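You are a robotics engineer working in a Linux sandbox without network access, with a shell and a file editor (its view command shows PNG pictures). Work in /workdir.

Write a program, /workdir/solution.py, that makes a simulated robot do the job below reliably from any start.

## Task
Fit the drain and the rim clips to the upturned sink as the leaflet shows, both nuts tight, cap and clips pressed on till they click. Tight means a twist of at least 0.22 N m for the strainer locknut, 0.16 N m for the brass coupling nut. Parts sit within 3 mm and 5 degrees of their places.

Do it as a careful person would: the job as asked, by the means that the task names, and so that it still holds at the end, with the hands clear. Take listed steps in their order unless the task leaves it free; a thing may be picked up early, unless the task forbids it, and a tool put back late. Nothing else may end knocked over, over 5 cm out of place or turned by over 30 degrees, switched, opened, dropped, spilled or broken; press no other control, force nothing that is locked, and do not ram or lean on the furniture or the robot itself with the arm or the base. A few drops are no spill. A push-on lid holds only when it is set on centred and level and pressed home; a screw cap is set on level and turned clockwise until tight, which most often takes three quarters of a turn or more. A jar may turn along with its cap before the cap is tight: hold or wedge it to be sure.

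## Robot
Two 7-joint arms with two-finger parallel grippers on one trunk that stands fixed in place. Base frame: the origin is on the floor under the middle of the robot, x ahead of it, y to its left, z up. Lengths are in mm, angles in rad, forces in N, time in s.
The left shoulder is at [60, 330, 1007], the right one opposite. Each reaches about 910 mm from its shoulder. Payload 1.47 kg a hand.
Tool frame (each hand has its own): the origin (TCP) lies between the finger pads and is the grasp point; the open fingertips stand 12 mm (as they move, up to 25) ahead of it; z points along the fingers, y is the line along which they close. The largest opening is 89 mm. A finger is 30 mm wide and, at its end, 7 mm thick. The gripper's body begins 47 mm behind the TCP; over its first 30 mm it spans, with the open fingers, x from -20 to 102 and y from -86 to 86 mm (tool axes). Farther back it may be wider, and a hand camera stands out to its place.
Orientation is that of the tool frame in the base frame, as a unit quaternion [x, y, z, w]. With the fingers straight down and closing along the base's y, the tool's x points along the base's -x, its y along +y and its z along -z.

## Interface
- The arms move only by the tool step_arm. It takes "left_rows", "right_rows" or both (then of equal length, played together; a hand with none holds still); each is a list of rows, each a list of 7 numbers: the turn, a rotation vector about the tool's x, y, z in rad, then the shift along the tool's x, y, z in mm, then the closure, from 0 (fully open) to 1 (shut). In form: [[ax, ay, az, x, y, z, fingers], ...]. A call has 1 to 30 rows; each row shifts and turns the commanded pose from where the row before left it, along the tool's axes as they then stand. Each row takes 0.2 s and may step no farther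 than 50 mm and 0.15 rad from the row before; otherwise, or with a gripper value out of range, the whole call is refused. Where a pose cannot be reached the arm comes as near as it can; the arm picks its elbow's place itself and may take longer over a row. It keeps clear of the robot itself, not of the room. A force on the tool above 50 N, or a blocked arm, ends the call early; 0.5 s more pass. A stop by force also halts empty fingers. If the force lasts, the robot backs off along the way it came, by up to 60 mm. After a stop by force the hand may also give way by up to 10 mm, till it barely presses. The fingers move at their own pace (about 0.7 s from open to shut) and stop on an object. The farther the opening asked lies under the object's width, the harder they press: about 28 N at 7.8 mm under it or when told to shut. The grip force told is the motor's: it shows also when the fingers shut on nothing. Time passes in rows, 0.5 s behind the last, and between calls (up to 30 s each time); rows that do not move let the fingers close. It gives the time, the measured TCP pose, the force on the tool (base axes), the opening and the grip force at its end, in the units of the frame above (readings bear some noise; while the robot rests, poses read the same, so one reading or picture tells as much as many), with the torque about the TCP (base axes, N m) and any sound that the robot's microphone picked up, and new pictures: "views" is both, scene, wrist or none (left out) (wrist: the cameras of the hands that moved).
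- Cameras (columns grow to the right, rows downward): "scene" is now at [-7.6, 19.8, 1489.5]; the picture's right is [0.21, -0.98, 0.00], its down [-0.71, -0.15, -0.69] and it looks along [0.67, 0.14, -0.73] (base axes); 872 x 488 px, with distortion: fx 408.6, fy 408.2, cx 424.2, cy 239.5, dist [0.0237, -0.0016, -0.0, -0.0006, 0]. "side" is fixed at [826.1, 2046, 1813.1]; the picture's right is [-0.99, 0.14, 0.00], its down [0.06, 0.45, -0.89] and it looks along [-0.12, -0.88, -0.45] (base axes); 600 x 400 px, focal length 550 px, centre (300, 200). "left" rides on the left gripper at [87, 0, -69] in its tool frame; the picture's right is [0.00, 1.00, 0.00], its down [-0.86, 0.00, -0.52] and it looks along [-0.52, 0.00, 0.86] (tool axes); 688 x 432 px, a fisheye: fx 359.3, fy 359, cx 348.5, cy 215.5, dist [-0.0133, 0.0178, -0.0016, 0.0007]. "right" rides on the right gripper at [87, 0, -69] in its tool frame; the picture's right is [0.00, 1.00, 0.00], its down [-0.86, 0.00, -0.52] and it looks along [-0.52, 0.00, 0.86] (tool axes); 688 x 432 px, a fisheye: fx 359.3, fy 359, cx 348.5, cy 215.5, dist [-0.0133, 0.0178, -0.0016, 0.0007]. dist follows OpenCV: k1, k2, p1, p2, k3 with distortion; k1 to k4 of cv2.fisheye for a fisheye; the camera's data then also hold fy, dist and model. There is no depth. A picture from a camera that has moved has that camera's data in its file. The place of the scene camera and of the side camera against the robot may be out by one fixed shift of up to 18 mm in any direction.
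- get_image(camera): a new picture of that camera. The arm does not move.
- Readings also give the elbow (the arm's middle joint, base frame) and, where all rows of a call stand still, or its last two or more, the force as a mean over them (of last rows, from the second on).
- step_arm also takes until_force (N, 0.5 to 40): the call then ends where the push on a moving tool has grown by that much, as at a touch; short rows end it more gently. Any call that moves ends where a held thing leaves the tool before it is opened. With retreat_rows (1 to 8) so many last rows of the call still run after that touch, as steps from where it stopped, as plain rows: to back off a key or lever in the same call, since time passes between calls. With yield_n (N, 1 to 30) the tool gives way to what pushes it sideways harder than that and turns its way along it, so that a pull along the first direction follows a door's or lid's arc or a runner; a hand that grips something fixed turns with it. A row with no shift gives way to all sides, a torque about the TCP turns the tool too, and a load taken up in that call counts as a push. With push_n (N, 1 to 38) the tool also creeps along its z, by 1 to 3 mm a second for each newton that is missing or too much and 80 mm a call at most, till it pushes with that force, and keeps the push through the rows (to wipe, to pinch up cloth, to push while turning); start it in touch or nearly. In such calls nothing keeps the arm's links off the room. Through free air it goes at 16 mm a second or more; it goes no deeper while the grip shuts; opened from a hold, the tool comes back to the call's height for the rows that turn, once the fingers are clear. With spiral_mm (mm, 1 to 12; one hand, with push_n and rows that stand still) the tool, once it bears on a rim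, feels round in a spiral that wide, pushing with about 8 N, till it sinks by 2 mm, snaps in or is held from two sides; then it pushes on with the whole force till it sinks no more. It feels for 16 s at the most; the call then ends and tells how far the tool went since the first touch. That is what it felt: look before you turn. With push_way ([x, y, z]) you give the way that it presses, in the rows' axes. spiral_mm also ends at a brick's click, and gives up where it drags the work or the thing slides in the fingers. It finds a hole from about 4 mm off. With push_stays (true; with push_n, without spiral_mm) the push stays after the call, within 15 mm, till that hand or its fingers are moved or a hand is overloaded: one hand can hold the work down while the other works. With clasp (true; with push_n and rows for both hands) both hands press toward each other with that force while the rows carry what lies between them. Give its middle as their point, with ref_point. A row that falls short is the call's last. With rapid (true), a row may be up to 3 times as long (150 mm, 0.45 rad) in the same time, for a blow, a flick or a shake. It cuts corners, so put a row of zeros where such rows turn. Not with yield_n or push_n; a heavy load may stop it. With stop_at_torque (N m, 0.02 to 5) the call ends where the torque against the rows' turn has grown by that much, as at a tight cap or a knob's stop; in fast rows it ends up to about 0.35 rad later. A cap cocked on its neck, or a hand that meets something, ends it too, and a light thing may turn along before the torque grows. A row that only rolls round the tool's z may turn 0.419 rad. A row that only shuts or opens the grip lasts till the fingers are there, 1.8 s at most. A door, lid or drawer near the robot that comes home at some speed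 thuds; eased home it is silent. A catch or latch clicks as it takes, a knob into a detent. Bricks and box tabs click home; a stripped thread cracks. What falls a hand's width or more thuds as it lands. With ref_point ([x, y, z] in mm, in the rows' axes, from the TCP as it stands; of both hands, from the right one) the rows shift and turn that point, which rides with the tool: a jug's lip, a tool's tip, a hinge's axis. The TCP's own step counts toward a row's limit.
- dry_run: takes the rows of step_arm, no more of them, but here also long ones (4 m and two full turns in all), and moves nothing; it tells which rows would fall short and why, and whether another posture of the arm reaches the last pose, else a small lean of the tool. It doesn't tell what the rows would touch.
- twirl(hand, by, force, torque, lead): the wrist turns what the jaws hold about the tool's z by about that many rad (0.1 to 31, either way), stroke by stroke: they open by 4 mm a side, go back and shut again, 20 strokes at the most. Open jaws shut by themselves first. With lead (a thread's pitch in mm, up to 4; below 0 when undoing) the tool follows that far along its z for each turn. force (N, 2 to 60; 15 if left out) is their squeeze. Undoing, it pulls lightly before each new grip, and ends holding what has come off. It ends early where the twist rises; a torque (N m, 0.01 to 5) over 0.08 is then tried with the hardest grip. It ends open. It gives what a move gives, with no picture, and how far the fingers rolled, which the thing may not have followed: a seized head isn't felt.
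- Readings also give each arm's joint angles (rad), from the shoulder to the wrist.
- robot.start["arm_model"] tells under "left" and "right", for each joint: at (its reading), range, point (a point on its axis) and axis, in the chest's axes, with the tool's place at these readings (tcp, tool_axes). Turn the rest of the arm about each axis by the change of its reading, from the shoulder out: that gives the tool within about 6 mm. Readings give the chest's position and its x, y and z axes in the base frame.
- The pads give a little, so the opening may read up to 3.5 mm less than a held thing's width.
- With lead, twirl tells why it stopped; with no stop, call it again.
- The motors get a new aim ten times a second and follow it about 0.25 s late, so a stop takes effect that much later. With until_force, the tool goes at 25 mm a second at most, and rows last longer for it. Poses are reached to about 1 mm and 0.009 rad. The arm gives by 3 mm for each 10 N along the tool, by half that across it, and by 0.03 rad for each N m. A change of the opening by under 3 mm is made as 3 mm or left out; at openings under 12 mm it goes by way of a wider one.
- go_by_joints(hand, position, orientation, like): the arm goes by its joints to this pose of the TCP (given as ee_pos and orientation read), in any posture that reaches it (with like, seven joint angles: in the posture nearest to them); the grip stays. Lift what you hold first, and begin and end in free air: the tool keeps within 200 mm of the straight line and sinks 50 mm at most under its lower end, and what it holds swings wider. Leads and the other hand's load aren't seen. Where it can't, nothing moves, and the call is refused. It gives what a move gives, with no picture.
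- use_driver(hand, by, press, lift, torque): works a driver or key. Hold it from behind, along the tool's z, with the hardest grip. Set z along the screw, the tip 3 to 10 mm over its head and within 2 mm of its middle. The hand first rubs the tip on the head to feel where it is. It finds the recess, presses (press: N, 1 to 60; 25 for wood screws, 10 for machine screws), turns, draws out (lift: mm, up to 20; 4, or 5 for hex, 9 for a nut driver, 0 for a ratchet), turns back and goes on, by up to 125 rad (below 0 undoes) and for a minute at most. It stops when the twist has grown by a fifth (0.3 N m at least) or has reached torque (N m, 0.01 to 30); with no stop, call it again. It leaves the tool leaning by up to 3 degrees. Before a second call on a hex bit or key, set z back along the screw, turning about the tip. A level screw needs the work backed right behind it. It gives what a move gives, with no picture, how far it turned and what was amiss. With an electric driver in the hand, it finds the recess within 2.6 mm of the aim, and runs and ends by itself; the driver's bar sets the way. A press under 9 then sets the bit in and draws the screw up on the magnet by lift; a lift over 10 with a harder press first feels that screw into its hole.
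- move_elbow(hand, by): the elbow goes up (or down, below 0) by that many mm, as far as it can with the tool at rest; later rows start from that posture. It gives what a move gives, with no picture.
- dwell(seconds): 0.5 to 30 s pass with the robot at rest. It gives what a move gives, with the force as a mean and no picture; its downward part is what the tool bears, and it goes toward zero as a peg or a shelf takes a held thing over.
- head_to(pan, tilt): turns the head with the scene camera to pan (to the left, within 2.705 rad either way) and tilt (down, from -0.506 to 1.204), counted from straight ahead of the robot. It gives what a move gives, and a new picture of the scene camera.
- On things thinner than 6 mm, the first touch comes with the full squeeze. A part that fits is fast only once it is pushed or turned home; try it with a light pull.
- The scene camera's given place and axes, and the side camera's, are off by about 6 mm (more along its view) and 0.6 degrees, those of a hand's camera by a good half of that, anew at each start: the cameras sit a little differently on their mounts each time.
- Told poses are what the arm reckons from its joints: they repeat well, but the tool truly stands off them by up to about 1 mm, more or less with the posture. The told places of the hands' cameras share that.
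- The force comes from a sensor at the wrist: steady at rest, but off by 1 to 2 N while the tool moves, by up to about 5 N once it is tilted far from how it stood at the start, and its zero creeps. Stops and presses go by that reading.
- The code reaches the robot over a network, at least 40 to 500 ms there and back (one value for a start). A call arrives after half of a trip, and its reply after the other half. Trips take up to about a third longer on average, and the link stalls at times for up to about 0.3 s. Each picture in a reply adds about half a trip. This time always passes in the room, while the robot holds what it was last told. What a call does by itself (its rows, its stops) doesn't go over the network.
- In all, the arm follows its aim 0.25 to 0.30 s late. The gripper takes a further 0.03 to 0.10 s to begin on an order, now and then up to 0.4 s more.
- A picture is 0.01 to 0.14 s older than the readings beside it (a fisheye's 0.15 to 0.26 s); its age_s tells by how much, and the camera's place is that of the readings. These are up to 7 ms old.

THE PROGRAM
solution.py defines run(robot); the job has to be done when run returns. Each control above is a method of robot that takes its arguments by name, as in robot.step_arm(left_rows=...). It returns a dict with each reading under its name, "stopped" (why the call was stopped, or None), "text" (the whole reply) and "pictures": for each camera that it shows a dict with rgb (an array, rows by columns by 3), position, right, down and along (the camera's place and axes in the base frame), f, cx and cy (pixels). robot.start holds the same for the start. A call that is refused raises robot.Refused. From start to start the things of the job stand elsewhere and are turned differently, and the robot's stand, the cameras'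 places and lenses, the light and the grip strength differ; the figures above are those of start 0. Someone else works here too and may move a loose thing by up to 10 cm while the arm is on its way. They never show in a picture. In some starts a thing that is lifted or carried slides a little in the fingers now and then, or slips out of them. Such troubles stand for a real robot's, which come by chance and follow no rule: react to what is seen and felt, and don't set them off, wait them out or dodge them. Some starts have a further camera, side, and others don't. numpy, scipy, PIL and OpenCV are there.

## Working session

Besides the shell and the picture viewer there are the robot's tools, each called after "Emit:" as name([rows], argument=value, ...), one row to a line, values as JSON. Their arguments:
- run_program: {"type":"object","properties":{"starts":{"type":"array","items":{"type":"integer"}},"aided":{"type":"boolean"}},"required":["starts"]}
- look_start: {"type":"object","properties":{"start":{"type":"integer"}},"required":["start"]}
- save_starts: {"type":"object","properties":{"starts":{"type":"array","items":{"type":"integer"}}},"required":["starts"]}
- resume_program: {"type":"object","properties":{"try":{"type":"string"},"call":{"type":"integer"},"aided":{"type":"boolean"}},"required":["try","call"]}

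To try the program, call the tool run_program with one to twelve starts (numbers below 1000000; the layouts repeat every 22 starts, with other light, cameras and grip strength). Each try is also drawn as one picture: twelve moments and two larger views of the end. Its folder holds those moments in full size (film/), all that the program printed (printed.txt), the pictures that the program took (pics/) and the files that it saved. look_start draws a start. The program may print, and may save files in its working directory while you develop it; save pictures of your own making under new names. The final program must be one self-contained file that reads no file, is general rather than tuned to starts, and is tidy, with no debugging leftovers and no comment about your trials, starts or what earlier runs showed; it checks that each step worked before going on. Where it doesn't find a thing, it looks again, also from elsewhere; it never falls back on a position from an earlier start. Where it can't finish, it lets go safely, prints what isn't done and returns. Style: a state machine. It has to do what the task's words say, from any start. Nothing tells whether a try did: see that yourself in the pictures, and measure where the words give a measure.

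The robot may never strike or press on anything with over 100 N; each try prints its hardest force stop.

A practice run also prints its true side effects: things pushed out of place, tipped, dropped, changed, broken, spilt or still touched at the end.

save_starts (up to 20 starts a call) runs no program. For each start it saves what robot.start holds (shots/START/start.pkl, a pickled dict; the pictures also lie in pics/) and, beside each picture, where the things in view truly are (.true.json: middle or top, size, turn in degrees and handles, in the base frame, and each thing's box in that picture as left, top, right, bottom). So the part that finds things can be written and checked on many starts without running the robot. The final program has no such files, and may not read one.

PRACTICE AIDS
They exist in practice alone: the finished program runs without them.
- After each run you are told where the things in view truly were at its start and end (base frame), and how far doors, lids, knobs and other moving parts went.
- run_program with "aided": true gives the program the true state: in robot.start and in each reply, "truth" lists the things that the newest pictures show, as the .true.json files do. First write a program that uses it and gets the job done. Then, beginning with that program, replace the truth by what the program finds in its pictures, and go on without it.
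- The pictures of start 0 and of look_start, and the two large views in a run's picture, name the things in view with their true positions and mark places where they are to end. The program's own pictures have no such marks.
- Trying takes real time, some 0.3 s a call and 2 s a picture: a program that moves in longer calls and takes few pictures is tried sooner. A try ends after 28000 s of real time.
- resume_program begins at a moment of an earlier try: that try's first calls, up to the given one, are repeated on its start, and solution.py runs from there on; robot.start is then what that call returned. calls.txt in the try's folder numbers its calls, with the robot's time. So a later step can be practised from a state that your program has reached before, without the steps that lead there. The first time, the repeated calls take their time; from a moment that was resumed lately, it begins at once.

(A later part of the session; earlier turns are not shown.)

```bash
cd /workdir; cat src/s5.py
```

```text
# ---------------------------------------------------------------- the job

MOST_SETBACKS, MOST_STATES = 12, 160    # for one part

# Where to try a part that does not go on: ahead of the hand, where the camera is less sure, and aside.
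RIM_TAPS = sorted((np.array([ahead + aside % 2 / 2, 0.9 * aside, 0])
                   for ahead in range(-4, 4) for aside in range(-2, 3)),
                  key=lambda tap: np.hypot(0.6 * tap[0], tap[1]))[:21]
TAB_TAPS = [ahead * X for ahead in (0, -0.7, 0.7, -1.4, 1.4, -2.1, 2.1, -2.8, 2.8)]


@dataclass(eq=False)
class Step:
    """One part to be fitted."""
    kind: Kind
    hand: str
    home: np.ndarray      # its pose in the sink's frame
    placed: bool = False  # whether it was let go of at its place
    fast: bool = False    # whether it has been felt or heard to be fast
    lost: bool = False    # whether its last setback was a fall
    stuck: bool = False   # whether it would not come off again
    presses: int = 0      # how often it has been pressed since it was gripped
    setbacks: int = 0
    searches: int = 0
    states: int = 0


class Job:
    """The state machine. A state is a method that does its part and returns the next state."""

    def __init__(self, robot):
        self.robot = robot
        self.arms = {hand: Arm(robot, hand) for hand in ("left", "right")}
        self.steps = [Step(kind, kind.hand, pose(kind.home * Z)) for kind in DRAIN_PARTS]
        self.steps += [Step(CLIP, "left" if tab[1] > 0 else "right", pose(tab)) for tab in TABS]
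        self.scene = Scene(pose([710, 130, BOARD_TOP]))
        self.arm = self.arms["left"]    # the arm at work
        self.part = None                # the loose part that it is after
        self.hold = None                # how it will grip that
        self.staging = None             # the pose to which it moves that first, if any
        self.clicks = 0                 # how many clicks had been heard when it was gripped
        self.wary = False               # whether an arm has met something unseen during this step

    @property
    def step(self):
        return self.steps[0]

    @property
    def place(self):
        return self.scene.sink @ self.step.home

    def clicks_heard(self):
        return sum(arm.clicks for arm in self.arms.values())

    def run(self):
        state = self.locate
        while state:
            try:
                state = self.watched(state())
            except (Trouble, self.robot.Refused) as trouble:
                state = self.after(trouble, state)

    def watched(self, state):
        """Keeps a step from going round in circles."""
        if self.steps:
            self.step.states += 1
            if self.step.states > MOST_STATES and state not in (self.finish, self.report, None):
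                return self.give_up
        return state

    def after(self, trouble, state):
        """The state that follows a setback."""
        print(f"{self.step.kind.name if self.steps else 'end'}, {state.__name__}: {trouble}")
        if state == self.finish:
            return self.report
        if state == self.give_up or not self.steps:
            return self.finish
        self.step.setbacks += 1
        self.step.lost = isinstance(trouble, Dropped)
        if self.step.lost:
            self.step.placed = length((self.arm.at - self.place)[:2, 3]) < 60
        if self.step.setbacks > MOST_SETBACKS:
            return self.give_up
        return self.locate if state == self.locate else self.recover

    # ---- moving about

    def parking(self, arm):
        place = apply(self.scene.board, [-200, 430 * arm.side, 270])
        return pose(place, tool_axes(arm.bearing(place), 30 * DEG))

    def travel(self, arm, goal):
        """Takes an arm over everything to a pose. Tells whether it got there."""
        care = {"until_force": 15} if self.wary else {}
        if not arm.follow(Relief(self.scene).route(arm, arm.within_reach(goal)), **care):
            self.wary = self.wary or arm.was_overloaded()
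            raise Trouble(arm.stopped)
        return arm.is_there()

    def unwind(self, arm, below):
        """Brings an arm into an easy posture, high over a pose."""
        top = max(at[2, 3] + solid.skin(50)[:, 2].max() for shape, at in self.scene.assembly()
                  for solid in shape.solids)
        high = shifted(below, max(top + 115 - below[2, 3], 0) * Z)
        if self.travel(arm, arm.within_reach(high, 170)):
            arm.swing_to(arm.within_reach(high, 15))

    def go(self, arm, goal):
        if not self.travel(arm, goal) or (arm.is_wound_up() and not arm.held):
            self.unwind(arm, goal)
            if not self.travel(arm, goal):
                raise Trouble("the arm fell short")

    def park(self, arm):
        if not arm.parked:
            self.go(arm, self.parking(arm))
            arm.parked = True

    def take_turn(self, hand):
        """Gets the other arm out of the way."""
        for arm in self.arms.values():
            if arm.hand != hand:
                self.arm = arm
                self.park(arm)
        self.arm = self.arms[hand]
        return self.arm

    def clear(self, tool):
        """A pose, raised as far as the gripper needs."""
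        rise = Relief(self.scene).lift(tool, self.arm.gap, WIDEST * (1 - self.arm.closure))
        return shifted(tool, max(rise + 1, 0) * Z)

    def stance(self, tool):
        """Where the tool is when it holds the step's part at its place, from its pose in the part's frame."""
        seat = best_seat(self.arm, Relief(self.scene), self.step.kind, tool, self.place)
        if seat is None:
            raise Trouble("the hand cannot get to its place")
        return seat @ tool

    # ---- finding things

    def locate(self):
        """Finds the sink, and with it the board."""
        left, right = self.arms.values()
        right.swing_to(self.parking(right))
        for across in (0, 200, -150):
            left.swing_to(outlook(apply(self.scene.board, across * Y), 0, 31 * DEG, 380))
            sink = find_sink([left.look()])
            if sink is not None:
                self.scene, right.parked = Scene(sink), True
                return self.begin
        raise Trouble("the sink is not in sight")

    def begin(self):
        """Starts on the next part."""
        self.wary = False
        if not self.steps:
            return self.finish
        return self.plan if self.scene.loose and not self.arms[self.step.hand].parked else self.search

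    def outlooks(self):
        """Where to look for a part, the likeliest places first: (hand, target, tilt, distance)."""
        side = self.arms[self.step.hand].side
        spots = [(-10, 270, 31, 380), (-50, 350, 15, 340), (-10, 0, 31, 400), (-150, 160, 10, 340),
                 (120, 250, 45, 380), (-10, -270, 31, 380), (-150, -160, 10, 340), (120, -250, 45, 380),
                 (-20, 540, 31, 380), (-20, -540, 31, 380)]
        return [("left" if y * side >= 0 else "right", apply(self.scene.board, [x, y * side, 0]), tilt, distance)
                for x, y, tilt, distance in spots]

    def search(self):
        """Looks over the bench, from one place after another, until the part is seen."""
        step, outlooks = self.step, self.outlooks()
        if step.searches >= 2 * len(outlooks):
            return self.give_up
        hand, target, tilt, distance = outlooks[step.searches % len(outlooks)]
        step.searches += 1
        arm = self.take_turn(hand)
        arm.open_to(WIDEST)
        self.go(arm, outlook(target, 0, tilt * DEG, distance))
        view, astray = arm.look(), step.setbacks > 0 or step.searches > 1
        kinds = [kind for kind in DRAIN_PARTS + [CLIP] if any(s.kind is kind for s in self.steps)]
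        self.scene.survey(view, [k for k in kinds if k.hand in (hand, "")], self.scene.sites(hand), False)
        if astray:
            self.scene.survey(view, [step.kind], self.scene.sites(), True)
        if self.candidates():
            return self.plan
        return self.inspect if step.searches % len(outlooks) == 3 else self.search

    def candidates(self):
        """The loose parts that could serve for this step. Clips stay on their side while they can."""
        parts = [part for part in self.scene.loose if part.kind is self.step.kind]
        if self.step.kind is not CLIP:
            return sorted(parts, key=lambda part: -part.score)[:1]
        side = self.arms[self.step.hand].side
        near = [part for part in parts if apply(inverse(self.scene.board), part.middle)[1] * side > 0]
        return near or (parts if self.step.searches > 5 else [])

    def is_round_drain(self, part):
        """Whether a part is the gasket and sits round the drain, where it clings."""
        place = apply(inverse(self.scene.sink), part.middle)
        return part.kind is GASKET and length(place[:2]) < 18 and place[2] < DRAIN_TOP - 5

    # ---- fetching

    def choose(self, parts):
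        """Settles on one of some parts and on a hold, or on moving it to where one can be had."""
        fitter = self.arms[self.step.hand]
        reliefs = {part: Relief(self.scene, part) for part in parts}
        holds = {part: best_hold(fitter, reliefs[part], fitting_grips(part.kind), part.at) for part in parts}
        for part in sorted(parts, key=lambda p: (p.score < SURE, p.tries, holds[p].cost if holds[p] else 99)):
            carriers = sorted(self.arms.values(), key=lambda arm: arm is not fitter)
            way = (fitter, holds[part], None) if holds[part] else plan_shift(
                self.scene, reliefs[part], part, carriers, fitter)
            if way:
                arm, self.hold, self.staging = way
                self.part = part
                return self.take_turn(arm.hand)
        return None

    def plan(self):
        parts = self.candidates()
        if not parts:
            return self.search
        if self.is_round_drain(parts[0]):
            self.scene.loose.remove(parts[0])
            self.step.placed = True
            return self.press_ring
        if self.choose(parts):
            return self.approach
        self.part = min(parts, key=lambda part: part.tries)
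        arm = self.take_turn(self.step.hand)
        arm.open_to(WIDEST)
        self.go(arm, self.clear(outlook(self.part.middle, arm.bearing(self.part.middle), 35 * DEG, 230)))
        self.study()
        if self.choose([self.part]):
            return self.approach
        self.part.tries += 1
        raise Trouble("there is no way to get hold of it")

    def study(self):
        """Takes a close look at the part that the arm is after."""
        seen = self.scene.study(self.arm.look(), self.part)
        if seen is None:
            self.scene.loose.remove(self.part)
            raise Trouble("it is not where it was seen")
        self.part.at, self.part.score = seen.at, seen.score

    def approach(self):
        """Brings the open fingers before the part, and looks again till it lies as expected."""
        for _ in range(4):
            arm, tool = self.arm, self.part.at @ self.hold.grip.tool
            arm.open_to(self.hold.opening)
            self.go(arm, approach_to(tool))
            self.study()
            same = hold(arm, Relief(self.scene, self.part), self.hold.wish, self.part.at)
            if same and is_near(tool, self.part.at @ same.grip.tool):
                self.hold = same
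                return self.grasp
            if not self.choose([self.part]):
                break
            if self.arm is arm and is_near(tool, self.part.at @ self.hold.grip.tool):
                return self.grasp
        self.part.tries += 1
        raise Trouble("its pose is not clear")

    def grasp(self):
        arm, part, grip = self.arm, self.part, self.hold.grip
        tool = part.at @ grip.tool
        arm.open_to(self.hold.opening)
        arm.move(approach_to(tool))
        arm.bring(np.zeros(3), approach_to(tool)[:3, 3])
        goal = shifted(tool, (arm.aim - approach_to(tool))[:3, 3] - (1.5 if part.kind is GASKET else 0) * Z)
        try:
            if arm.feel(goal, 5) > 3:
                raise Trouble("something is in the way of the fingers")
            arm.shut(grip.width)
        except Trouble:
            arm.let_go(self.hold.opening)
            arm.withdraw(approach_to(arm.at))
            raise
        self.scene.loose.remove(part)
        self.clicks, self.step.placed, self.step.presses = self.clicks_heard(), False, 0
        short = apply(inverse(tool), arm.at[:3, 3]) * [1, 0, 1]
        arm.held, arm.width = Part(part.kind, shifted(inverse(grip.tool), -short)), grip.width
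        return self.lift

    def lift(self):
        """Raises the part gently, so that nothing comes along that it is caught on."""
        arm, start = self.arm, self.arm.at
        if not arm.feel(shifted(start, 20 * Z), 4.5 if arm.held.kind is CLIP else 7):
            return self.carry if self.staging is None else self.set_down
        arm.move(start)
        arm.let_go(self.hold.opening)
        arm.withdraw(approach_to(arm.at))
        self.step.placed = self.step.stuck = length((start - self.place)[:2, 3]) < 45
        if not self.step.placed:
            self.part.tries += 1
            self.scene.loose.append(self.part)
        raise Trouble("it is stuck")

    def set_down(self):
        """Puts the held part where it can be gripped anew, or else back where it was."""
        arm, part = self.arm, self.part
        if self.staging is None:
            part.tries += 1
        else:
            part.at = self.staging
        tool = part.at @ inverse(arm.held.at)
        self.go(arm, shifted(tool, 20 * Z))
        arm.feel(shifted(tool, -3 * Z), 3)
        arm.let_go(arm.width + 10)
        self.scene.loose.append(part)
        arm.withdraw(approach_to(arm.at))
        return self.plan

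    # ---- setting on

    def hover(self):
        """The tool pose that holds the part upright just over its place."""
        kind = self.step.kind
        try:
            return shifted(self.stance(inverse(self.arm.held.at)), (kind.entry - kind.home + 4) * Z)
        except Trouble:
            self.staging = self.part.at
            raise

    def take_aim(self, doubt):
        """Measures the part in the hand and its place in one picture. Returns how far they were off."""
        arm, step, view = self.arm, self.step, self.arm.look()
        before = view.tool @ arm.held.at
        seen = find_in_hand(view, step.kind, before)
        if seen is None:
            raise Trouble("it cannot be made out in the fingers")
        arm.held.at = inverse(view.tool) @ seen.at
        if not self.scene.sight(view, step.kind, step.home, doubt, [(step.kind.shape, seen.at)]) and doubt > 1:
            raise Trouble("its place cannot be made out")
        return np.linalg.norm(apply(seen.at, step.kind.skin) - apply(before, step.kind.skin), axis=1).max()

    def carry(self):
        """Takes the part to where the camera sees both it and its place."""
        hover = self.hover()
        ahead = turn(tool_angles(hover)[0] * Z) @ X
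        self.go(self.arm, self.clear(shifted(hover, 12 * Z - self.step.kind.stand_off * ahead)))
        self.take_aim(3)
        return self.align

    def align(self):
        """Holds the part just over its place, and makes sure that it has not slid meanwhile."""
        arm = self.arm
        for _ in range(4):
            hover = self.hover()
            if arm.feel(hover, 8) > 3:
                raise Trouble("something is in its way")
            if not arm.is_there():
                self.go(arm, hover)
            if self.take_aim(0.6) < 2.5:
                arm.move(self.hover())
                return self.insert
        raise Trouble("it keeps sliding in the fingers")

    def insert(self):
        """Lowers the part. Where it comes to bear too high, tries again a little to the side."""
        arm, kind = self.arm, self.step.kind
        foot, centre = arm.held.at[:3, 3], self.place[:3, 3] - kind.home * Z
        sag = apply(arm.aim, foot)[2] - apply(arm.aim @ arm.held.at, kind.skin)[:, 2].min()
        centre[2] += 0 if kind.is_round else sag
        level, spot, ends = kind.entry + 3, centre, []
        taps, ahead = RIM_TAPS if kind.is_round else TAB_TAPS, turn(tool_angles(arm.aim)[0] * Z)
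        while kind is not GASKET and len(ends) < len(taps):
            offset = ahead @ taps[len(ends)] * (1.3 if kind is CAP else 1)
            arm.bring(foot, spot + offset + level * Z)
            arm.feel(shifted(arm.aim, (kind.home - level - 2) * Z), 5 if kind in (CAP, CLIP) else 3.5)
            if kind is TAILPIECE:
                arm.press(19, apply(arm.at, foot)[2] - self.place[2, 3] - 1)
            end = apply(arm.at, foot)[2] - centre[2]
            if end < kind.deep or (kind is WASHER and ends and end < max(ends) - 1.8):
                return self.release
            if ends and end < min(ends) - 6:
                spot, ends = spot + offset, []
            ends.append(end)
            level = end + 2.5
            arm.shift((level - apply(arm.aim, foot)[2] + centre[2]) * Z)
        if kind is GASKET:
            arm.bring(foot, centre + kind.deep * Z)
            return self.release
        raise Trouble("it does not go on")

    def release(self):
        arm = self.arm
        arm.move(arm.at)
        self.step.placed = True
        arm.let_go(arm.width + 12)
        arm.withdraw(shifted(arm.at, 15 * Z) if self.step.kind is GASKET else approach_to(arm.at))
        return self.inspect

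    # ---- fastening

    def look_at_place(self):
        """The step's part as it sits on its place, or None if two pictures don't show it."""
        step, kind = self.step, self.step.kind
        arm = self.take_turn("left" if kind is BRASS_NUT else step.hand)
        arm.open_to(WIDEST)
        tool = approach_to(self.stance(fitting_grips(FIBRE if kind is GASKET else kind)[0].tool))
        for back in (0, 30):
            self.go(arm, self.clear(tool @ pose(-back * (X + Z))))
            view = arm.look()
            if kind in (GASKET, FIBRE, LOCKNUT):
                self.scene.sight(view, kind, step.home, 1.5)
            part = self.scene.on_place(view, kind, step.home)
            if part:
                return part
        return None

    def inspect(self):
        """Looks at the part on its place, and decides what is left to do about it."""
        step, kind, part = self.step, self.step.kind, self.look_at_place()
        step.placed = part is not None
        if part is None:
            step.fast = False
            return self.search
        offset = (part.at - self.place)[:3, 3]
        if kind in (CAP, CLIP) and self.clicks_heard() > self.clicks:
            step.fast = True
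        is_on = step.fast or offset[2] < kind.deep - kind.home
        askew = (slant(part.at) > 10 * DEG or length(offset[:2]) > (7 if is_on else 4)
                 or (kind is WASHER and offset[2] > 2.2) or (step.presses > 1 and not step.fast))
        if askew and not step.stuck and not self.is_round_drain(part):
            step.placed = step.fast = False
            self.scene.loose.append(part)
            raise Trouble("it sits askew")
        if step.fast or kind is WASHER or (kind in (FIBRE, TAILPIECE) and offset[2] < 1.8):
            step.fast = False
            if offset[2] > 3.5 or slant(part.at) > 10 * DEG:
                raise Trouble("it is not home")
            print(f"{kind.name} fitted")
            self.scene.fitted.append(Part(kind, self.steps.pop(0).home))
            return self.begin
        self.part = part
        return {GASKET: self.press_ring, FIBRE: self.press_ring, LOCKNUT: self.wind_locknut,
                BRASS_NUT: self.wind_nut}.get(kind, self.press_home)

    def press_ring(self):
        """Pushes a ring down with a fingertip on either side, close to the drain so that they don't slip off."""
        step, arm = self.step, self.take_turn(self.step.hand)
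        floor = self.scene.sink[:3, 3]
        heading = arm.bearing(floor) + (0, -70, 70)[step.presses % 3] * DEG
        over = pose(floor + (DRAIN_TOP + 5 + tip_of(60)) * Z, tool_axes(heading, 0))
        step.presses += 1

        def height():
            return arm.at[2, 3] - tip_of(arm.gap) - floor[2]
        arm.open_to(60)
        self.go(arm, over)
        arm.bring(np.zeros(3), over[:3, 3])
        arm.feel(shifted(arm.aim, -14 * Z))
        for width, end in ((NECK, THREAD_TOP + 1), (THREAD, step.kind.home + step.kind.height)):
            arm.let_go(width + 0.8)
            arm.move(arm.at)
            arm.feel(shifted(arm.aim, (end - height() - 1) * Z), 5)
            arm.press(30, height() - end)
            step.fast = height() < end + 2
            if not step.fast:
                break
        arm.let_go(70)
        arm.withdraw(over)
        if not step.fast:
            raise Trouble("it does not go down")
        return self.inspect

    def wind_locknut(self):
        arm, width = self.arm, 2 * LOCKNUT.radius
        home = pose(self.place[:3, 3] + (tip_of(width) + 3) * Z, tool_axes(arm.bearing(self.place[:3, 3]), 0))
        tool = shifted(home, max(self.part.at[2, 3] - self.place[2, 3], 0) * Z)
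        arm.open_to(width + 14)
        over = shifted(tool, 15 * Z)
        arm.move(over)
        arm.bring(np.zeros(3), over[:3, 3])
        arm.feel(shifted(arm.aim, -15 * Z))
        arm.shut(width)
        while not self.step.fast and arm.at[2, 3] > home[2, 3] - 2.5:
            left = (arm.at[2, 3] - home[2, 3] + 3) * np.pi
            arm.read(self.robot.twirl(hand=arm.hand, by=min(max(left, 5), 31), force=20, torque=0.3, lead=2),
                     restart=True)
            if arm.stopped:
                arm.shut(width)
                arm.follow([turned(arm.aim, -0.05 * row * Z, arm.aim[:3, 3]) for row in range(1, 13)],
                           stop_at_torque=0.33)
                self.step.fast = "torque" in (arm.stopped or "")
                break
        arm.move(arm.at)
        arm.let_go(width + 14)
        arm.withdraw(approach_to(arm.at))
        if not self.step.fast:
            raise Trouble("it is not tight yet")
        return self.inspect

    def wind_nut(self):
        """Turns the coupling nut from the side, stroke by stroke, as the tailpiece stands over it."""
        arm, width, centre = self.arm, 2 * BRASS_NUT.radius, 13 * Z
        axis = np.append(self.part.at[:2, 3], self.place[2, 3] + 11.5)
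        bearing, height = arm.bearing(axis), max(self.part.at[2, 3] - self.place[2, 3], 0)

        def at(twist, height):
            return pose(axis + height * Z, tool_axes(bearing + twist, 60 * DEG)) @ pose(-centre)

        def sweep(twist, height, pace, **options):
            ends = [[arm.twist(arm.aim @ pose(centre)), apply(arm.aim, centre)[2] - axis[2]], [twist, height]]
            count = int(abs(twist - ends[0][0]) / pace) + 2
            arm.follow([at(*station) for station in np.linspace(*ends, count)[1:]], centre, **options)
        arm.open_to(width + 14)
        self.go(arm, approach_to(at(0, height)))
        if arm.feel(at(0, height)) > 3:
            raise Trouble("something is in the way of the fingers")
        stops = 0
        for _ in range(18):
            first, last = (20 * DEG, -25 * DEG) if stops else (72 * DEG, -73 * DEG)
            sweep(first, height, 0.36, rapid=True)
            if not arm.is_there():
                break
            arm.shut(width)
            height = max(height - (first - last) / np.pi, 0)
            sweep(last, height, 0.05 if stops else 0.14, stop_at_torque=0.33)
            stops = stops + 1 if "torque" in (arm.stopped or "") else 0
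            arm.let_go(width + 14)
            if stops == 2:
                break
        sweep(0, height, 0.14)
        arm.withdraw(approach_to(arm.at))
        self.step.fast = stops == 2
        if not self.step.fast:
            raise Trouble("it is not tight yet")
        return self.inspect

    def press_home(self):
        """Presses on the top of the tailpiece, the cap or a clip with the fingertips."""
        arm, kind, part = self.arm, self.step.kind, self.part
        gap, top = 27 if kind.is_round else 0, apply(part.at, kind.height * Z)
        self.scene.fitted.append(Part(kind, inverse(self.scene.sink) @ part.at))
        try:
            tool = best_press(arm, Relief(self.scene), top, gap)
            if tool is None:
                raise Trouble("the hand cannot get at it")
            arm.open_to(gap)
            self.go(arm, shifted(tool, 10 * Z))
        finally:
            self.scene.fitted.pop()
        edge, clicks = apply(inverse(tool), top), arm.clicks
        self.step.presses += 1
        arm.bring(edge, top + 8 * Z)
        arm.feel(shifted(arm.aim, -16 * Z), 3)
        left = apply(arm.at, edge)[2] - self.place[2, 3] - kind.height
        way = arm.press(26, left - 0.5 if kind is TAILPIECE else left + 3)
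        if arm.clicks == clicks and (kind is not TAILPIECE or
                                     apply(arm.at, edge)[2] > self.place[2, 3] + kind.height + 1):
            arm.push(38, way)
        left = apply(arm.at, edge)[2] - self.place[2, 3] - kind.height
        arm.withdraw(shifted(tool, 15 * Z))
        self.step.fast = left < 1.5 if kind is TAILPIECE else arm.clicks > clicks
        if not self.step.fast:
            raise Trouble("it does not go home")
        return self.inspect

    # ---- setbacks and the end

    def recover(self):
        """Lets things settle, then goes on from what the hand still holds."""
        arm = self.arm
        arm.aim = arm.at
        arm.wait(5)
        if arm.held:
            return self.carry if self.staging is None and self.step.setbacks % 3 else self.set_down
        arm.let_go(min(arm.gap + 12, WIDEST))
        self.step.searches = 0
        if self.step.placed:
            return self.inspect
        return self.search if self.step.lost else self.plan

    def give_up(self):
        if self.arm.held:
            self.staging = None
            self.set_down()
        return self.finish

    def finish(self):
        """Lowers what is still held till it rests, lets go, and takes both hands clear."""
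        for arm in self.arms.values():
            if arm.held:
                arm.held = None
                arm.feel(shifted(arm.at, (BOARD_TOP - arm.at[2, 3]) * Z), 3)
            if not arm.parked:
                arm.let_go(min(arm.gap + 12, WIDEST))
            self.park(arm)
        return self.report

    def report(self):
        names = [step.kind.name for step in self.steps]
        print("Not done: " + ", ".join(names) if names else "All parts are fitted.")


def run(robot):
    Job(robot).run()
```

```bash
cd /workdir; cat src/s2.py src/s3.py
```

```text
# ---------------------------------------------------------------- pictures

# Ranges of brightness, red over green and green over blue: logarithms, against the wood's.
COLOURS = {"black": ((-9, -0.55), (-0.4, 0.15), (-0.6, 0.15)),
           "red": ((-0.9, 0.4), (0.25, 9), (-0.3, 0.5)),
           "orange": ((-0.8, 0.8), (0.18, 9), (0.0, 9)),
           "brass": ((-1.0, 0.9), (-0.13, 0.18), (0.12, 9)),
           "steel": ((-0.8, 9), (-0.35, -0.08), (-0.6, -0.15)),
           "slate": ((-1.0, 0.15), (-0.35, -0.08), (-0.6, -0.15)),
           "dim": ((-9, -0.25), (-0.4, 0.3), (-0.6, 0.5))}
SOFTNESS = (0.15, 0.06, 0.08)
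BINS = 8    # edge directions told apart


class View:
    """One picture of a hand's fisheye camera, with the place it was taken from."""

    def __init__(self, picture, tool, gap, mount):
        self.picture, self.tool, self.gap = picture, tool, gap
        self.image = picture["rgb"].astype(np.float32)
        self.size = np.array(self.image.shape[1::-1])
        self.focal = np.array([picture["f"], picture.get("fy", picture["f"])])
        self.centre = np.array([picture["cx"], picture["cy"]])
        self.gripper = (Shape(finger_boxes(gap - 1) + finger_boxes(gap + 2) + link_boxes(gap)), tool)
        self.maps = {}
        self.set_mount(mount)

    def set_mount(self, mount):
        self.eye = apply(self.tool, CAMERA_PLACE + mount[:3])
        self.axes = self.tool[:3, :3] @ turn(mount[3:]) @ CAMERA_AXES

    def bend(self, angle):
        k, square = self.picture["dist"], angle ** 2
        return 1 + square * (k[0] + square * (k[1] + square * (k[2] + square * k[3])))

    def project(self, points):
        local = (points - self.eye) @ self.axes
        radius = np.hypot(local[..., 0], local[..., 1]) + 1e-9
        angle = np.minimum(np.arctan2(radius, local[..., 2]), 1.5)
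        return local[..., :2] * (angle * self.bend(angle) / radius)[..., None] * self.focal + self.centre

    def ray(self, pixel):
        offset = (pixel - self.centre) / self.focal
        angle = length(offset)
        for _ in range(4):
            angle = length(offset) / self.bend(angle)
        return self.axes @ np.append(unit(offset) * np.sin(angle), np.cos(angle))

    def sees(self, points, things):
        pixels = self.project(points)
        seen = ((pixels > 6) & (pixels < self.size - 7)).all(-1)
        for shape, at in [self.gripper, *things]:
            back = inverse(at)
            seen &= ~shape.hides(apply(back, self.eye), apply(back, points))
        return seen

    def outline(self, shape, at, others=()):
        """The points of a shape's outline that are in sight, and their tangents."""
        rows = shape.outline(apply(inverse(at), self.eye))
        points, tangents = apply(at, rows[:, :3]), rows[:, 3:] @ at[:3, :3].T
        seen = self.sees(points, [(shape, at), *others])
        seen &= np.linalg.norm(np.cross(tangents, unit(points - self.eye)), axis=1) > 0.3
        return points[seen], tangents[seen]

    def patches(self, shape, at, others=()):
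        """For each colour, the points that face the camera and should show it."""
        eye = apply(inverse(at), self.eye)
        for name, points in shape.colours.items():
            points = apply(at, points[shape.distance(points + unit(eye - points)) > 0.35])
            yield name, points[self.sees(points, [(shape, at), *others])]

    def normals(self, points, tangents):
        pixels = self.project(points)
        along = unit(self.project(points + 0.1 * tangents) - pixels)
        return pixels, along @ np.array([[0, -1], [1, 0]])

    def edges_near(self, points, tangents, width, rising=False):
        """The nearest clear edge across each point: its pixel, the normal and its contrast."""
        pixels, normals = self.normals(points, tangents)
        steps = np.arange(-width - 2, width + 2.01, 0.5)
        across = pixels[:, None] + steps[:, None] * normals[:, None]
        profile = 0
        for along in (-1, 0, 1):
            at = (across + along * normals[:, None, ::-1] * [-1, 1]).astype(np.float32)
            profile = profile + cv2.remap(self.image, at[..., 0], at[..., 1], cv2.INTER_LINEAR) / 3
        slope = 2 * gaussian_filter1d(profile, 1.4, axis=1, order=1)
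        slope = slope.mean(2) if rising else np.sqrt((slope ** 2).mean(2))
        before, here, after = slope[:, 3:-5], slope[:, 4:-4], slope[:, 5:-3]
        peaks = here * (here >= before) * (here >= after)
        best = np.arange(len(points)), (peaks * np.exp(-0.5 * (steps[4:-4] / width) ** 2)).argmax(1)
        curve = np.minimum(before[best] - 2 * here[best] + after[best], -1e-6)
        offset = steps[4 + best[1]] + 0.25 * np.clip((before[best] - after[best]) / curve, -2, 2)
        contrast = peaks[best] / np.sqrt(profile.mean(2)[best[0], best[1] + 4] + 12)
        return pixels + offset[:, None] * normals, normals, np.clip(contrast / 0.45 - 0.25, 0, 1)

    def colour(self, name):
        """For each pixel, how well it fits a colour."""
        if "tones" not in self.maps:
            red, green, blue = np.log(cv2.GaussianBlur(self.image, (0, 0), 0.8) + 12).transpose(2, 0, 1)
            tones = np.stack([(red + green + blue) / 3, red - green, green - blue], -1)
            warm = tones[(tones[..., 1] + tones[..., 2] > 0.3) & (tones[..., 0] > 4)]
            self.maps["tones"] = tones - (np.median(warm, 0) if len(warm) else [4.7, 0.2, 0.25])
        if name not in self.maps:
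            low, high = np.transpose(COLOURS[name])
            inside = np.minimum(self.maps["tones"] - low, high - self.maps["tones"]) / SOFTNESS
            self.maps[name] = np.clip(0.5 + 0.5 * inside, 0, 1).min(-1).astype(np.float32)
        return self.maps[name]

    def layers(self, scale):
        """Edge strength by direction, then the colours, in a picture shrunk by scale."""
        if scale not in self.maps:
            def shrink(image):
                return cv2.GaussianBlur(image, (0, 0), 0.6 * scale)[::scale, ::scale]
            down, right = np.gradient(np.log(shrink(self.image) + 25), axis=(0, 1))
            slopes = [np.sqrt(((right * np.cos(a) + down * np.sin(a)) ** 2).mean(2))
                      for a in np.arange(BINS) * np.pi / BINS]
            lines = [np.maximum(slopes[i] - slopes[i - BINS // 2], 0) for i in range(BINS)]
            lines = [cv2.GaussianBlur((s ** 2 / (s ** 2 + 0.04 ** 2)).astype(np.float32), (0, 0), 0.6)
                     for s in lines]
            self.maps[scale] = np.stack(lines + [shrink(self.colour(name)) for name in COLOURS])
        return self.maps[scale]

    def slide(self, shape, at, reach, others=(), normal=Z, scale=None):
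        """Moves a shape in a plane, by up to reach, to where it fits best: (score, pose)."""
        points, tangents = self.outline(shape, at, others)
        if len(points) < 12:
            return 0.0, at
        middle = points.mean(0)
        zoom = self.focal[0] / length(middle - self.eye)
        scale = scale or int(np.clip(round(zoom), 1, 3))
        half = int(np.ceil(reach * zoom / scale))
        if (scale, half) not in self.maps:
            padded = np.pad(self.layers(scale), ((0, 0), (half, half), (half, half)))
            self.maps[scale, half] = sliding_window_view(padded, (2 * half + 1,) * 2, (1, 2))
        windows = self.maps[scale, half]

        def total(layer, pixels):
            columns, rows = np.round(pixels / scale).astype(int).T
            return windows[layer, rows, columns].sum(0)
        pixels, normals = self.normals(points, tangents)
        bins = np.round(np.arctan2(normals[:, 1], normals[:, 0]) * BINS / np.pi).astype(int) % BINS
        score = total(bins, pixels) / (len(pixels) + 6)
        patches = [(BINS + list(COLOURS).index(name), self.project(spots))
                   for name, spots in self.patches(shape, at, others) if len(spots)]
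        if patches:
            score *= 0.3 + 0.7 * sum(total(*p) for p in patches) / sum(len(p[1]) for p in patches)
        row, column = np.unravel_index(score.argmax(), score.shape)
        ray = self.ray(self.project(middle) + scale * np.array([column - half, row - half]))
        target = self.eye + ray * ((middle - self.eye) @ normal) / (ray @ normal)
        return float(score.max()), shifted(at, target - middle)

    def support(self, shape, at, others=()):
        """How much of a shape's outline, and of its colour, the picture bears out."""
        points, tangents = self.outline(shape, at, others)
        if len(points) < 8:
            return 0.0, 0.0
        found, _, contrast = self.edges_near(points, tangents, 2.5)
        miss = np.linalg.norm(found - self.project(points), axis=1)
        slack = 0.9 + 0.25 * self.focal[0] / length(points.mean(0) - self.eye)
        tints = [self.colour(name)[tuple(np.round(self.project(spots)).astype(int).T[::-1])]
                 for name, spots in self.patches(shape, at, others) if len(spots)]
        return (float((contrast * np.exp(-0.5 * (miss / slack) ** 2)).sum() / (len(points) + 4)),
                float(np.concatenate(tints).mean()) if tints else 1.0)

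    def score(self, shape, at, others=()):
        edges, colour = self.support(shape, at, others)
        return edges * (0.3 + 0.7 * colour)


def descend(misses, state, spread, weights, scale):
    """Robust Gauss-Newton steps on a state that is expected near zero, within spread."""
    for _ in range(3):
        miss = misses(state)
        slopes = np.stack([(misses(state + 1e-3 * step) - miss) / 1e-3 for step in np.diag(spread)], 1)
        weighted = slopes.T * (weights / (1 + (miss / scale) ** 2))
        state = state - spread * np.linalg.solve(weighted @ slopes + np.eye(len(state)),
                                                 weighted @ miss + state / spread)
    return state


def find_mount(view):
    """How the camera sits on the hand, from where it sees the open fingers."""
    rows = finger_outline(view.gap)
    points, tangents = apply(view.tool, rows[:, :3]), rows[:, 3:] @ view.tool[:3, :3].T
    mount, spread = np.zeros(6), np.array([10, 10, 10, 0.008, 0.008, 0.008])
    for width in (26, 20, 12, 6, 3, 2):
        view.set_mount(mount)
        found, normals, contrast = view.edges_near(points, tangents, width, rising=True)

        def misses(state):
            view.set_mount(state)
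            return ((view.project(points) - found) * normals).sum(1)
        mount = descend(misses, mount, spread, 6 * contrast, max(0.5, width / 5))
    return mount


def refine(views, shape, start, spread, others=(), prior=None, pivot=None, axes=np.eye(3),
           rest=None, widths=(4, 3, 2, 2)):
    """Fits a shape's pose to the edges in some views.

    spread tells how far it may be from prior (or from start): along axes, in mm, and about
    them, in degrees. rest gives a pose's height over what carries it, which should be nil.
    """
    prior = start if prior is None else prior
    pivot = prior[:3, 3] if pivot is None else pivot
    spread = np.multiply(spread, [1, 1, 1, DEG, DEG, DEG])
    change = start @ inverse(prior)
    state = np.concatenate([(apply(change, pivot) - pivot) @ axes, turn_of(change) @ axes])

    def placed(state):
        return shifted(turned(prior, axes @ state[3:], pivot), axes @ state[:3])
    for width in widths:
        at, matches = placed(state), []
        for view in views:
            points, tangents = view.outline(shape, at, others)
            if len(points):
                matches.append((view, apply(inverse(at), points), *view.edges_near(points, tangents, width)))
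        if not matches:
            break

        def misses(state):
            at = placed(state)
            return np.concatenate([((view.project(apply(at, local)) - found) * normals).sum(1)
                                   for view, local, found, normals, _ in matches]
                                  + [[0.1 * rest(at) if rest else 0.0]])
        weights = np.concatenate([0.5 * match[-1] for match in matches] + [[600.0]])
        state = descend(misses, state, spread, weights, width / 3)
    return placed(state)


# ---------------------------------------------------------------- what is where

FOUND = 0.36    # the least score at which a fitted shape counts as seen
SURE = 0.55     # and where the edges of the sink could pass for it


@dataclass(eq=False)
class Part:
    kind: Kind
    at: np.ndarray
    score: float = 1.0
    tries: int = 0    # how often it had to be put back

    @property
    def middle(self):
        return apply(self.at, self.kind.middle)


def find_sink(views):
    """The sink's pose, wherever it stands on the bench, or None."""
    guesses = [view.slide(SINK, pose([x, y, BOARD_TOP], turn(yaw * DEG * Z)), 30, scale=2)
               for view, x, y, yaw in product(views, range(620, 830, 50), range(-150, 400, 50),
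                                              range(-9, 10, 3))]
    guesses.sort(key=lambda guess: -guess[0])
    fits = [refine(views, SINK, at, [9, 9, 0.01, 0.01, 0.01, 2], widths=(6, 4, 3, 2))
            for _, at in guesses[:8]]
    scores = [np.mean([view.score(SINK, at) for view in views]) for at in fits]
    return fits[np.argmax(scores)] if max(scores) > FOUND else None


class Scene:
    """The board, the sink with what has been fitted to it, and the loose parts."""

    def __init__(self, sink):
        self.board, self.sink = sink, sink
        self.fitted = []    # parts, with their poses in the sink's frame
        self.loose = []

    def assembly(self):
        return [(SINK, self.sink)] + [(p.kind.shape, self.sink @ p.at) for p in self.fitted]

    def ground(self, points):
        """The least and the greatest height of whatever may carry a part at these points."""
        local = np.clip(apply(inverse(self.board), points)[:, :2], GRID[0, 0], GRID[-1, -1])
        return GROUND[tuple(np.round(local - GRID[0, 0]).astype(int).T)].T

    def height_over_ground(self, kind, at):
        points = apply(at, kind.skin)
        most, least = (points[:, 2] - self.ground(points)).min(1)
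        return np.clip(0, least, most)

    def settled(self, kind, place, axes):
        at = pose(place - axes @ kind.middle, axes)
        return shifted(at, -self.height_over_ground(kind, at) * Z)

    def leans(self, kind, place):
        """The turns by which a part may lie off the level, where the ground has steps."""
        around = np.concatenate([circle(share * kind.reach, 0, 3)[:, :3] for share in (0.5, 1, 1.3)])
        if np.ptp(self.ground(place + around)) < 2:
            return []
        return [angle * DEG * way for angle in (14, 28) for way in circle(1, 0, 1)[:, :3]]

    def sites(self, hand=None):
        """Places to search: on one hand's side of the sink or, with none, everywhere."""
        across = np.arange(165, 560, 30)
        rows = {"left": across, "right": -across}.get(hand, np.arange(-600, 601, 30))
        return apply(self.board, [(x, y, 0) for x in range(-180, 215, 30) for y in rows])

    def spot(self, view, kind, sites, tipped=True):
        """The likeliest poses of a part near some sites, best first."""
        guesses, others = [], self.assembly()
        tint = cv2.blur(view.colour(next(iter(kind.shape.colours))), (15, 15))
        tint = cv2.dilate(tint, np.ones((41, 41), np.uint8))
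        tops = sites * [1, 1, 0] + (self.ground(sites)[0] + kind.height / 2)[:, None] * Z
        for site in tops[view.sees(tops + Z * kind.height / 2, [])]:
            if tint[tuple(view.project(site).astype(int)[::-1])] > 0.12:
                fits = [view.slide(kind.shape, self.settled(kind, site, axes), 20)
                        for axes in ways_to_lie(kind, tipped)]
                guesses += sorted(fits, key=lambda fit: -fit[0])[:2]
        guesses.sort(key=lambda guess: -guess[0])
        parts = [self.fit(view, kind, at, others) for score, at in guesses[:16] if score > 0.15]
        return distinct(parts, 18)

    def fit(self, view, kind, at, others, lean=0.3):
        """Fits a resting part to a view, letting it lean by some degrees."""
        for _ in range(2):
            ray = unit(apply(at, kind.middle) - view.eye)
            at = shifted(at, -ray * np.clip(self.height_over_ground(kind, at), -15, 15) / ray[2])
        at = view.slide(kind.shape, at, 4, others)[1]
        at = refine([view], kind.shape, at, [4, 4, 4, lean, lean, 8], others, pivot=apply(at, kind.middle),
                    rest=lambda at: self.height_over_ground(kind, at))
        return Part(kind, at, view.score(kind.shape, at, others))

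    def study(self, view, part):
        """The pose of a part in a close view, however it lies, or None if it isn't there."""
        kind, place = part.kind, part.middle
        others = self.assembly() + [(p.kind.shape, p.at) for p in self.loose if p is not part]

        def best_of(leans, freedom):
            fits = [view.slide(kind.shape, self.settled(kind, place, turn(lean) @ axes), 12, others)
                    for lean, axes in product(leans, ways_to_lie(kind))]
            fits.sort(key=lambda fit: -fit[0])
            return [self.fit(view, kind, at, others, freedom) for _, at in fits[:10]]

        def evidence(found):
            edges = len(view.outline(kind.shape, found.at, others)[0])
            return (found.score - 0.05 * (found in leaning) - 0.2) * np.sqrt(edges)
        leaning = best_of(self.leans(kind, place), 8)
        best = max(best_of([0 * Z], 0.3) + leaning, key=evidence)
        return Part(kind, kind.spun_like(best.at, part.at), best.score) if best.score > FOUND else None

    def survey(self, view, kinds, sites, tipped):
        """Renews the list of loose parts, as far as a view shows them."""
        others = self.assembly()
        self.loose = [p for p in self.loose if not view.sees(p.middle[None], others)[0]
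                      or view.score(p.kind.shape, p.at, others) > 0.6 * FOUND]
        for kind in kinds:
            for part in self.spot(view, kind, sites, tipped)[:4 if kind is CLIP else 1]:
                rivals = [p for p in self.loose if overlap(p, part)]
                if part.score > FOUND and all(outdoes(part, p) for p in rivals):
                    self.loose = [p for p in self.loose if p not in rivals] + [part]

    def sight(self, view, kind, home, doubt, others=()):
        """Corrects the sink's pose, known within doubt, by what a part goes onto. Tells if that is seen."""
        shape, before = landmark(kind, home[:3, 3]), self.sink
        pivot, spread = apply(before, home[:3, 3]), [doubt, doubt, 0.5, 0.01, 0.01, 0.01]
        starts, fits = [before], []
        if doubt > 1.5:
            yaws, spread[5] = ([0], 0.01) if kind.is_round else (np.arange(-2, 2.1, 0.5), 1.5)
            starts = [view.slide(shape, turned(before, yaw * DEG * Z, pivot), 2 * doubt,
                                 [*self.assembly(), *others], scale=1)[1] for yaw in yaws]
        for at in starts:
            for widths in ((3, 2), (2, 2)):
                self.sink = at
                at = refine([view], shape, at, spread, [*self.assembly(), *others], before, pivot, widths=widths)
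            fits.append((view.score(shape, at, [*self.assembly(), *others]), at))
        score, at = max(fits, key=lambda fit: fit[0])
        self.sink = shifted(at, (before[2, 3] - at[2, 3]) * Z) if score > FOUND else before
        if doubt > 1.5 and not self.fitted:
            self.board = self.sink
        return score > FOUND

    def on_place(self, view, kind, home):
        """A part that sits on its place, however far down and however askew, or None."""
        others, place = self.assembly(), self.sink @ home
        upright = [shifted(place, rise * Z) for rise in spaced(0, kind.entry - kind.home, 2)]
        askew = [shifted(turned(place, tilt * DEG * way, apply(place, kind.middle)), rise * Z)
                 for rise in spaced(0, kind.entry - kind.home + 6, 5)
                 for way in circle(1, 0, 0.8)[:, :3] for tilt in (14, 28)]
        for guesses, reach, spread in ((upright, 2.5, [1, 1, 4, 3, 3, 2]), (askew, 9, [5, 5, 4, 8, 8, 5])):
            fits = [(*view.slide(kind.shape, at, reach, others), at) for at in guesses]
            fits.sort(key=lambda fit: -fit[0])
            poses = [refine([view], kind.shape, start, spread, others, prior, apply(prior, kind.middle))
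                     for _, start, prior in fits[:5]]
            best = max((Part(kind, at, view.score(kind.shape, at, others)) for at in poses),
                       key=lambda part: part.score)
            if best.score > SURE:
                return best
        return None


def overlap(part, other):
    return any(a.kind.shape.distance(apply(inverse(a.at) @ b.at, b.kind.skin)).min() < -0.5
               or length((a.middle - b.middle)[:2]) < 15 for a, b in ((part, other), (other, part)))


def outdoes(part, rival):
    """Of two fits in one place, a ring or a tube counts for more than a clip, whose edges are few."""
    return part.kind is rival.kind or (part.score + 0.2 * part.kind.is_round
                                       > rival.score + 0.2 * rival.kind.is_round)


def ways_to_lie(kind, tipped=True):
    """The orientations in which a part can rest on level ground."""
    headings = [turn(yaw * DEG * Z) for yaw in range(0, 360, 15)]
    if not kind.is_round:
        return headings[:12] + [h @ turn(90 * DEG * axis) for h in headings for axis in (X, Y)]
    return [h @ turn(angle * DEG * X) for angle in (kind.rests if tipped else (0,))
            for h in (headings if angle == 90 else headings[:1])]


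def distinct(parts, apart):
    """The best of those parts that claim the same place, best first."""
    kept = []
    for part in sorted(parts, key=lambda part: -part.score):
        if all(length((part.middle - other.middle)[:2]) > apart for other in kept):
            kept.append(part)
    return kept


def find_in_hand(view, kind, expected):
    """The pose of a held part, which may have slid or swung between the pads, or None."""
    axes, pads = view.tool[:3, :3], view.tool[:3, 3] + 10 * view.tool[:3, 2]
    sight = unit(apply(expected, kind.middle) - view.eye)

    def fit(start, spread):
        at = refine([view], kind.shape, start, spread, prior=expected, pivot=pads, axes=axes)
        return Part(kind, at, view.score(kind.shape, at))
    firm = fit(view.slide(kind.shape, expected, 2.5, normal=Z, scale=1)[1], [1, 1, 1, 0.5, 0.5, 0.5])
    guesses = [view.slide(kind.shape, shifted(turned(expected, swing * DEG * axes[:, 1], pads), depth * sight),
                          12, normal=sight, scale=2)
               for swing, depth in product(range(-24, 25, 4), range(-9, 13, 3))]
    guesses.sort(key=lambda guess: -guess[0])
    slid = max((fit(at, [8, 1.5, 8, 1.5, 12, 1.5]) for _, at in guesses[:4]), key=lambda part: part.score)
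    best = slid if slid.score > firm.score + 0.04 else firm
    return best if best.score > FOUND else None
```

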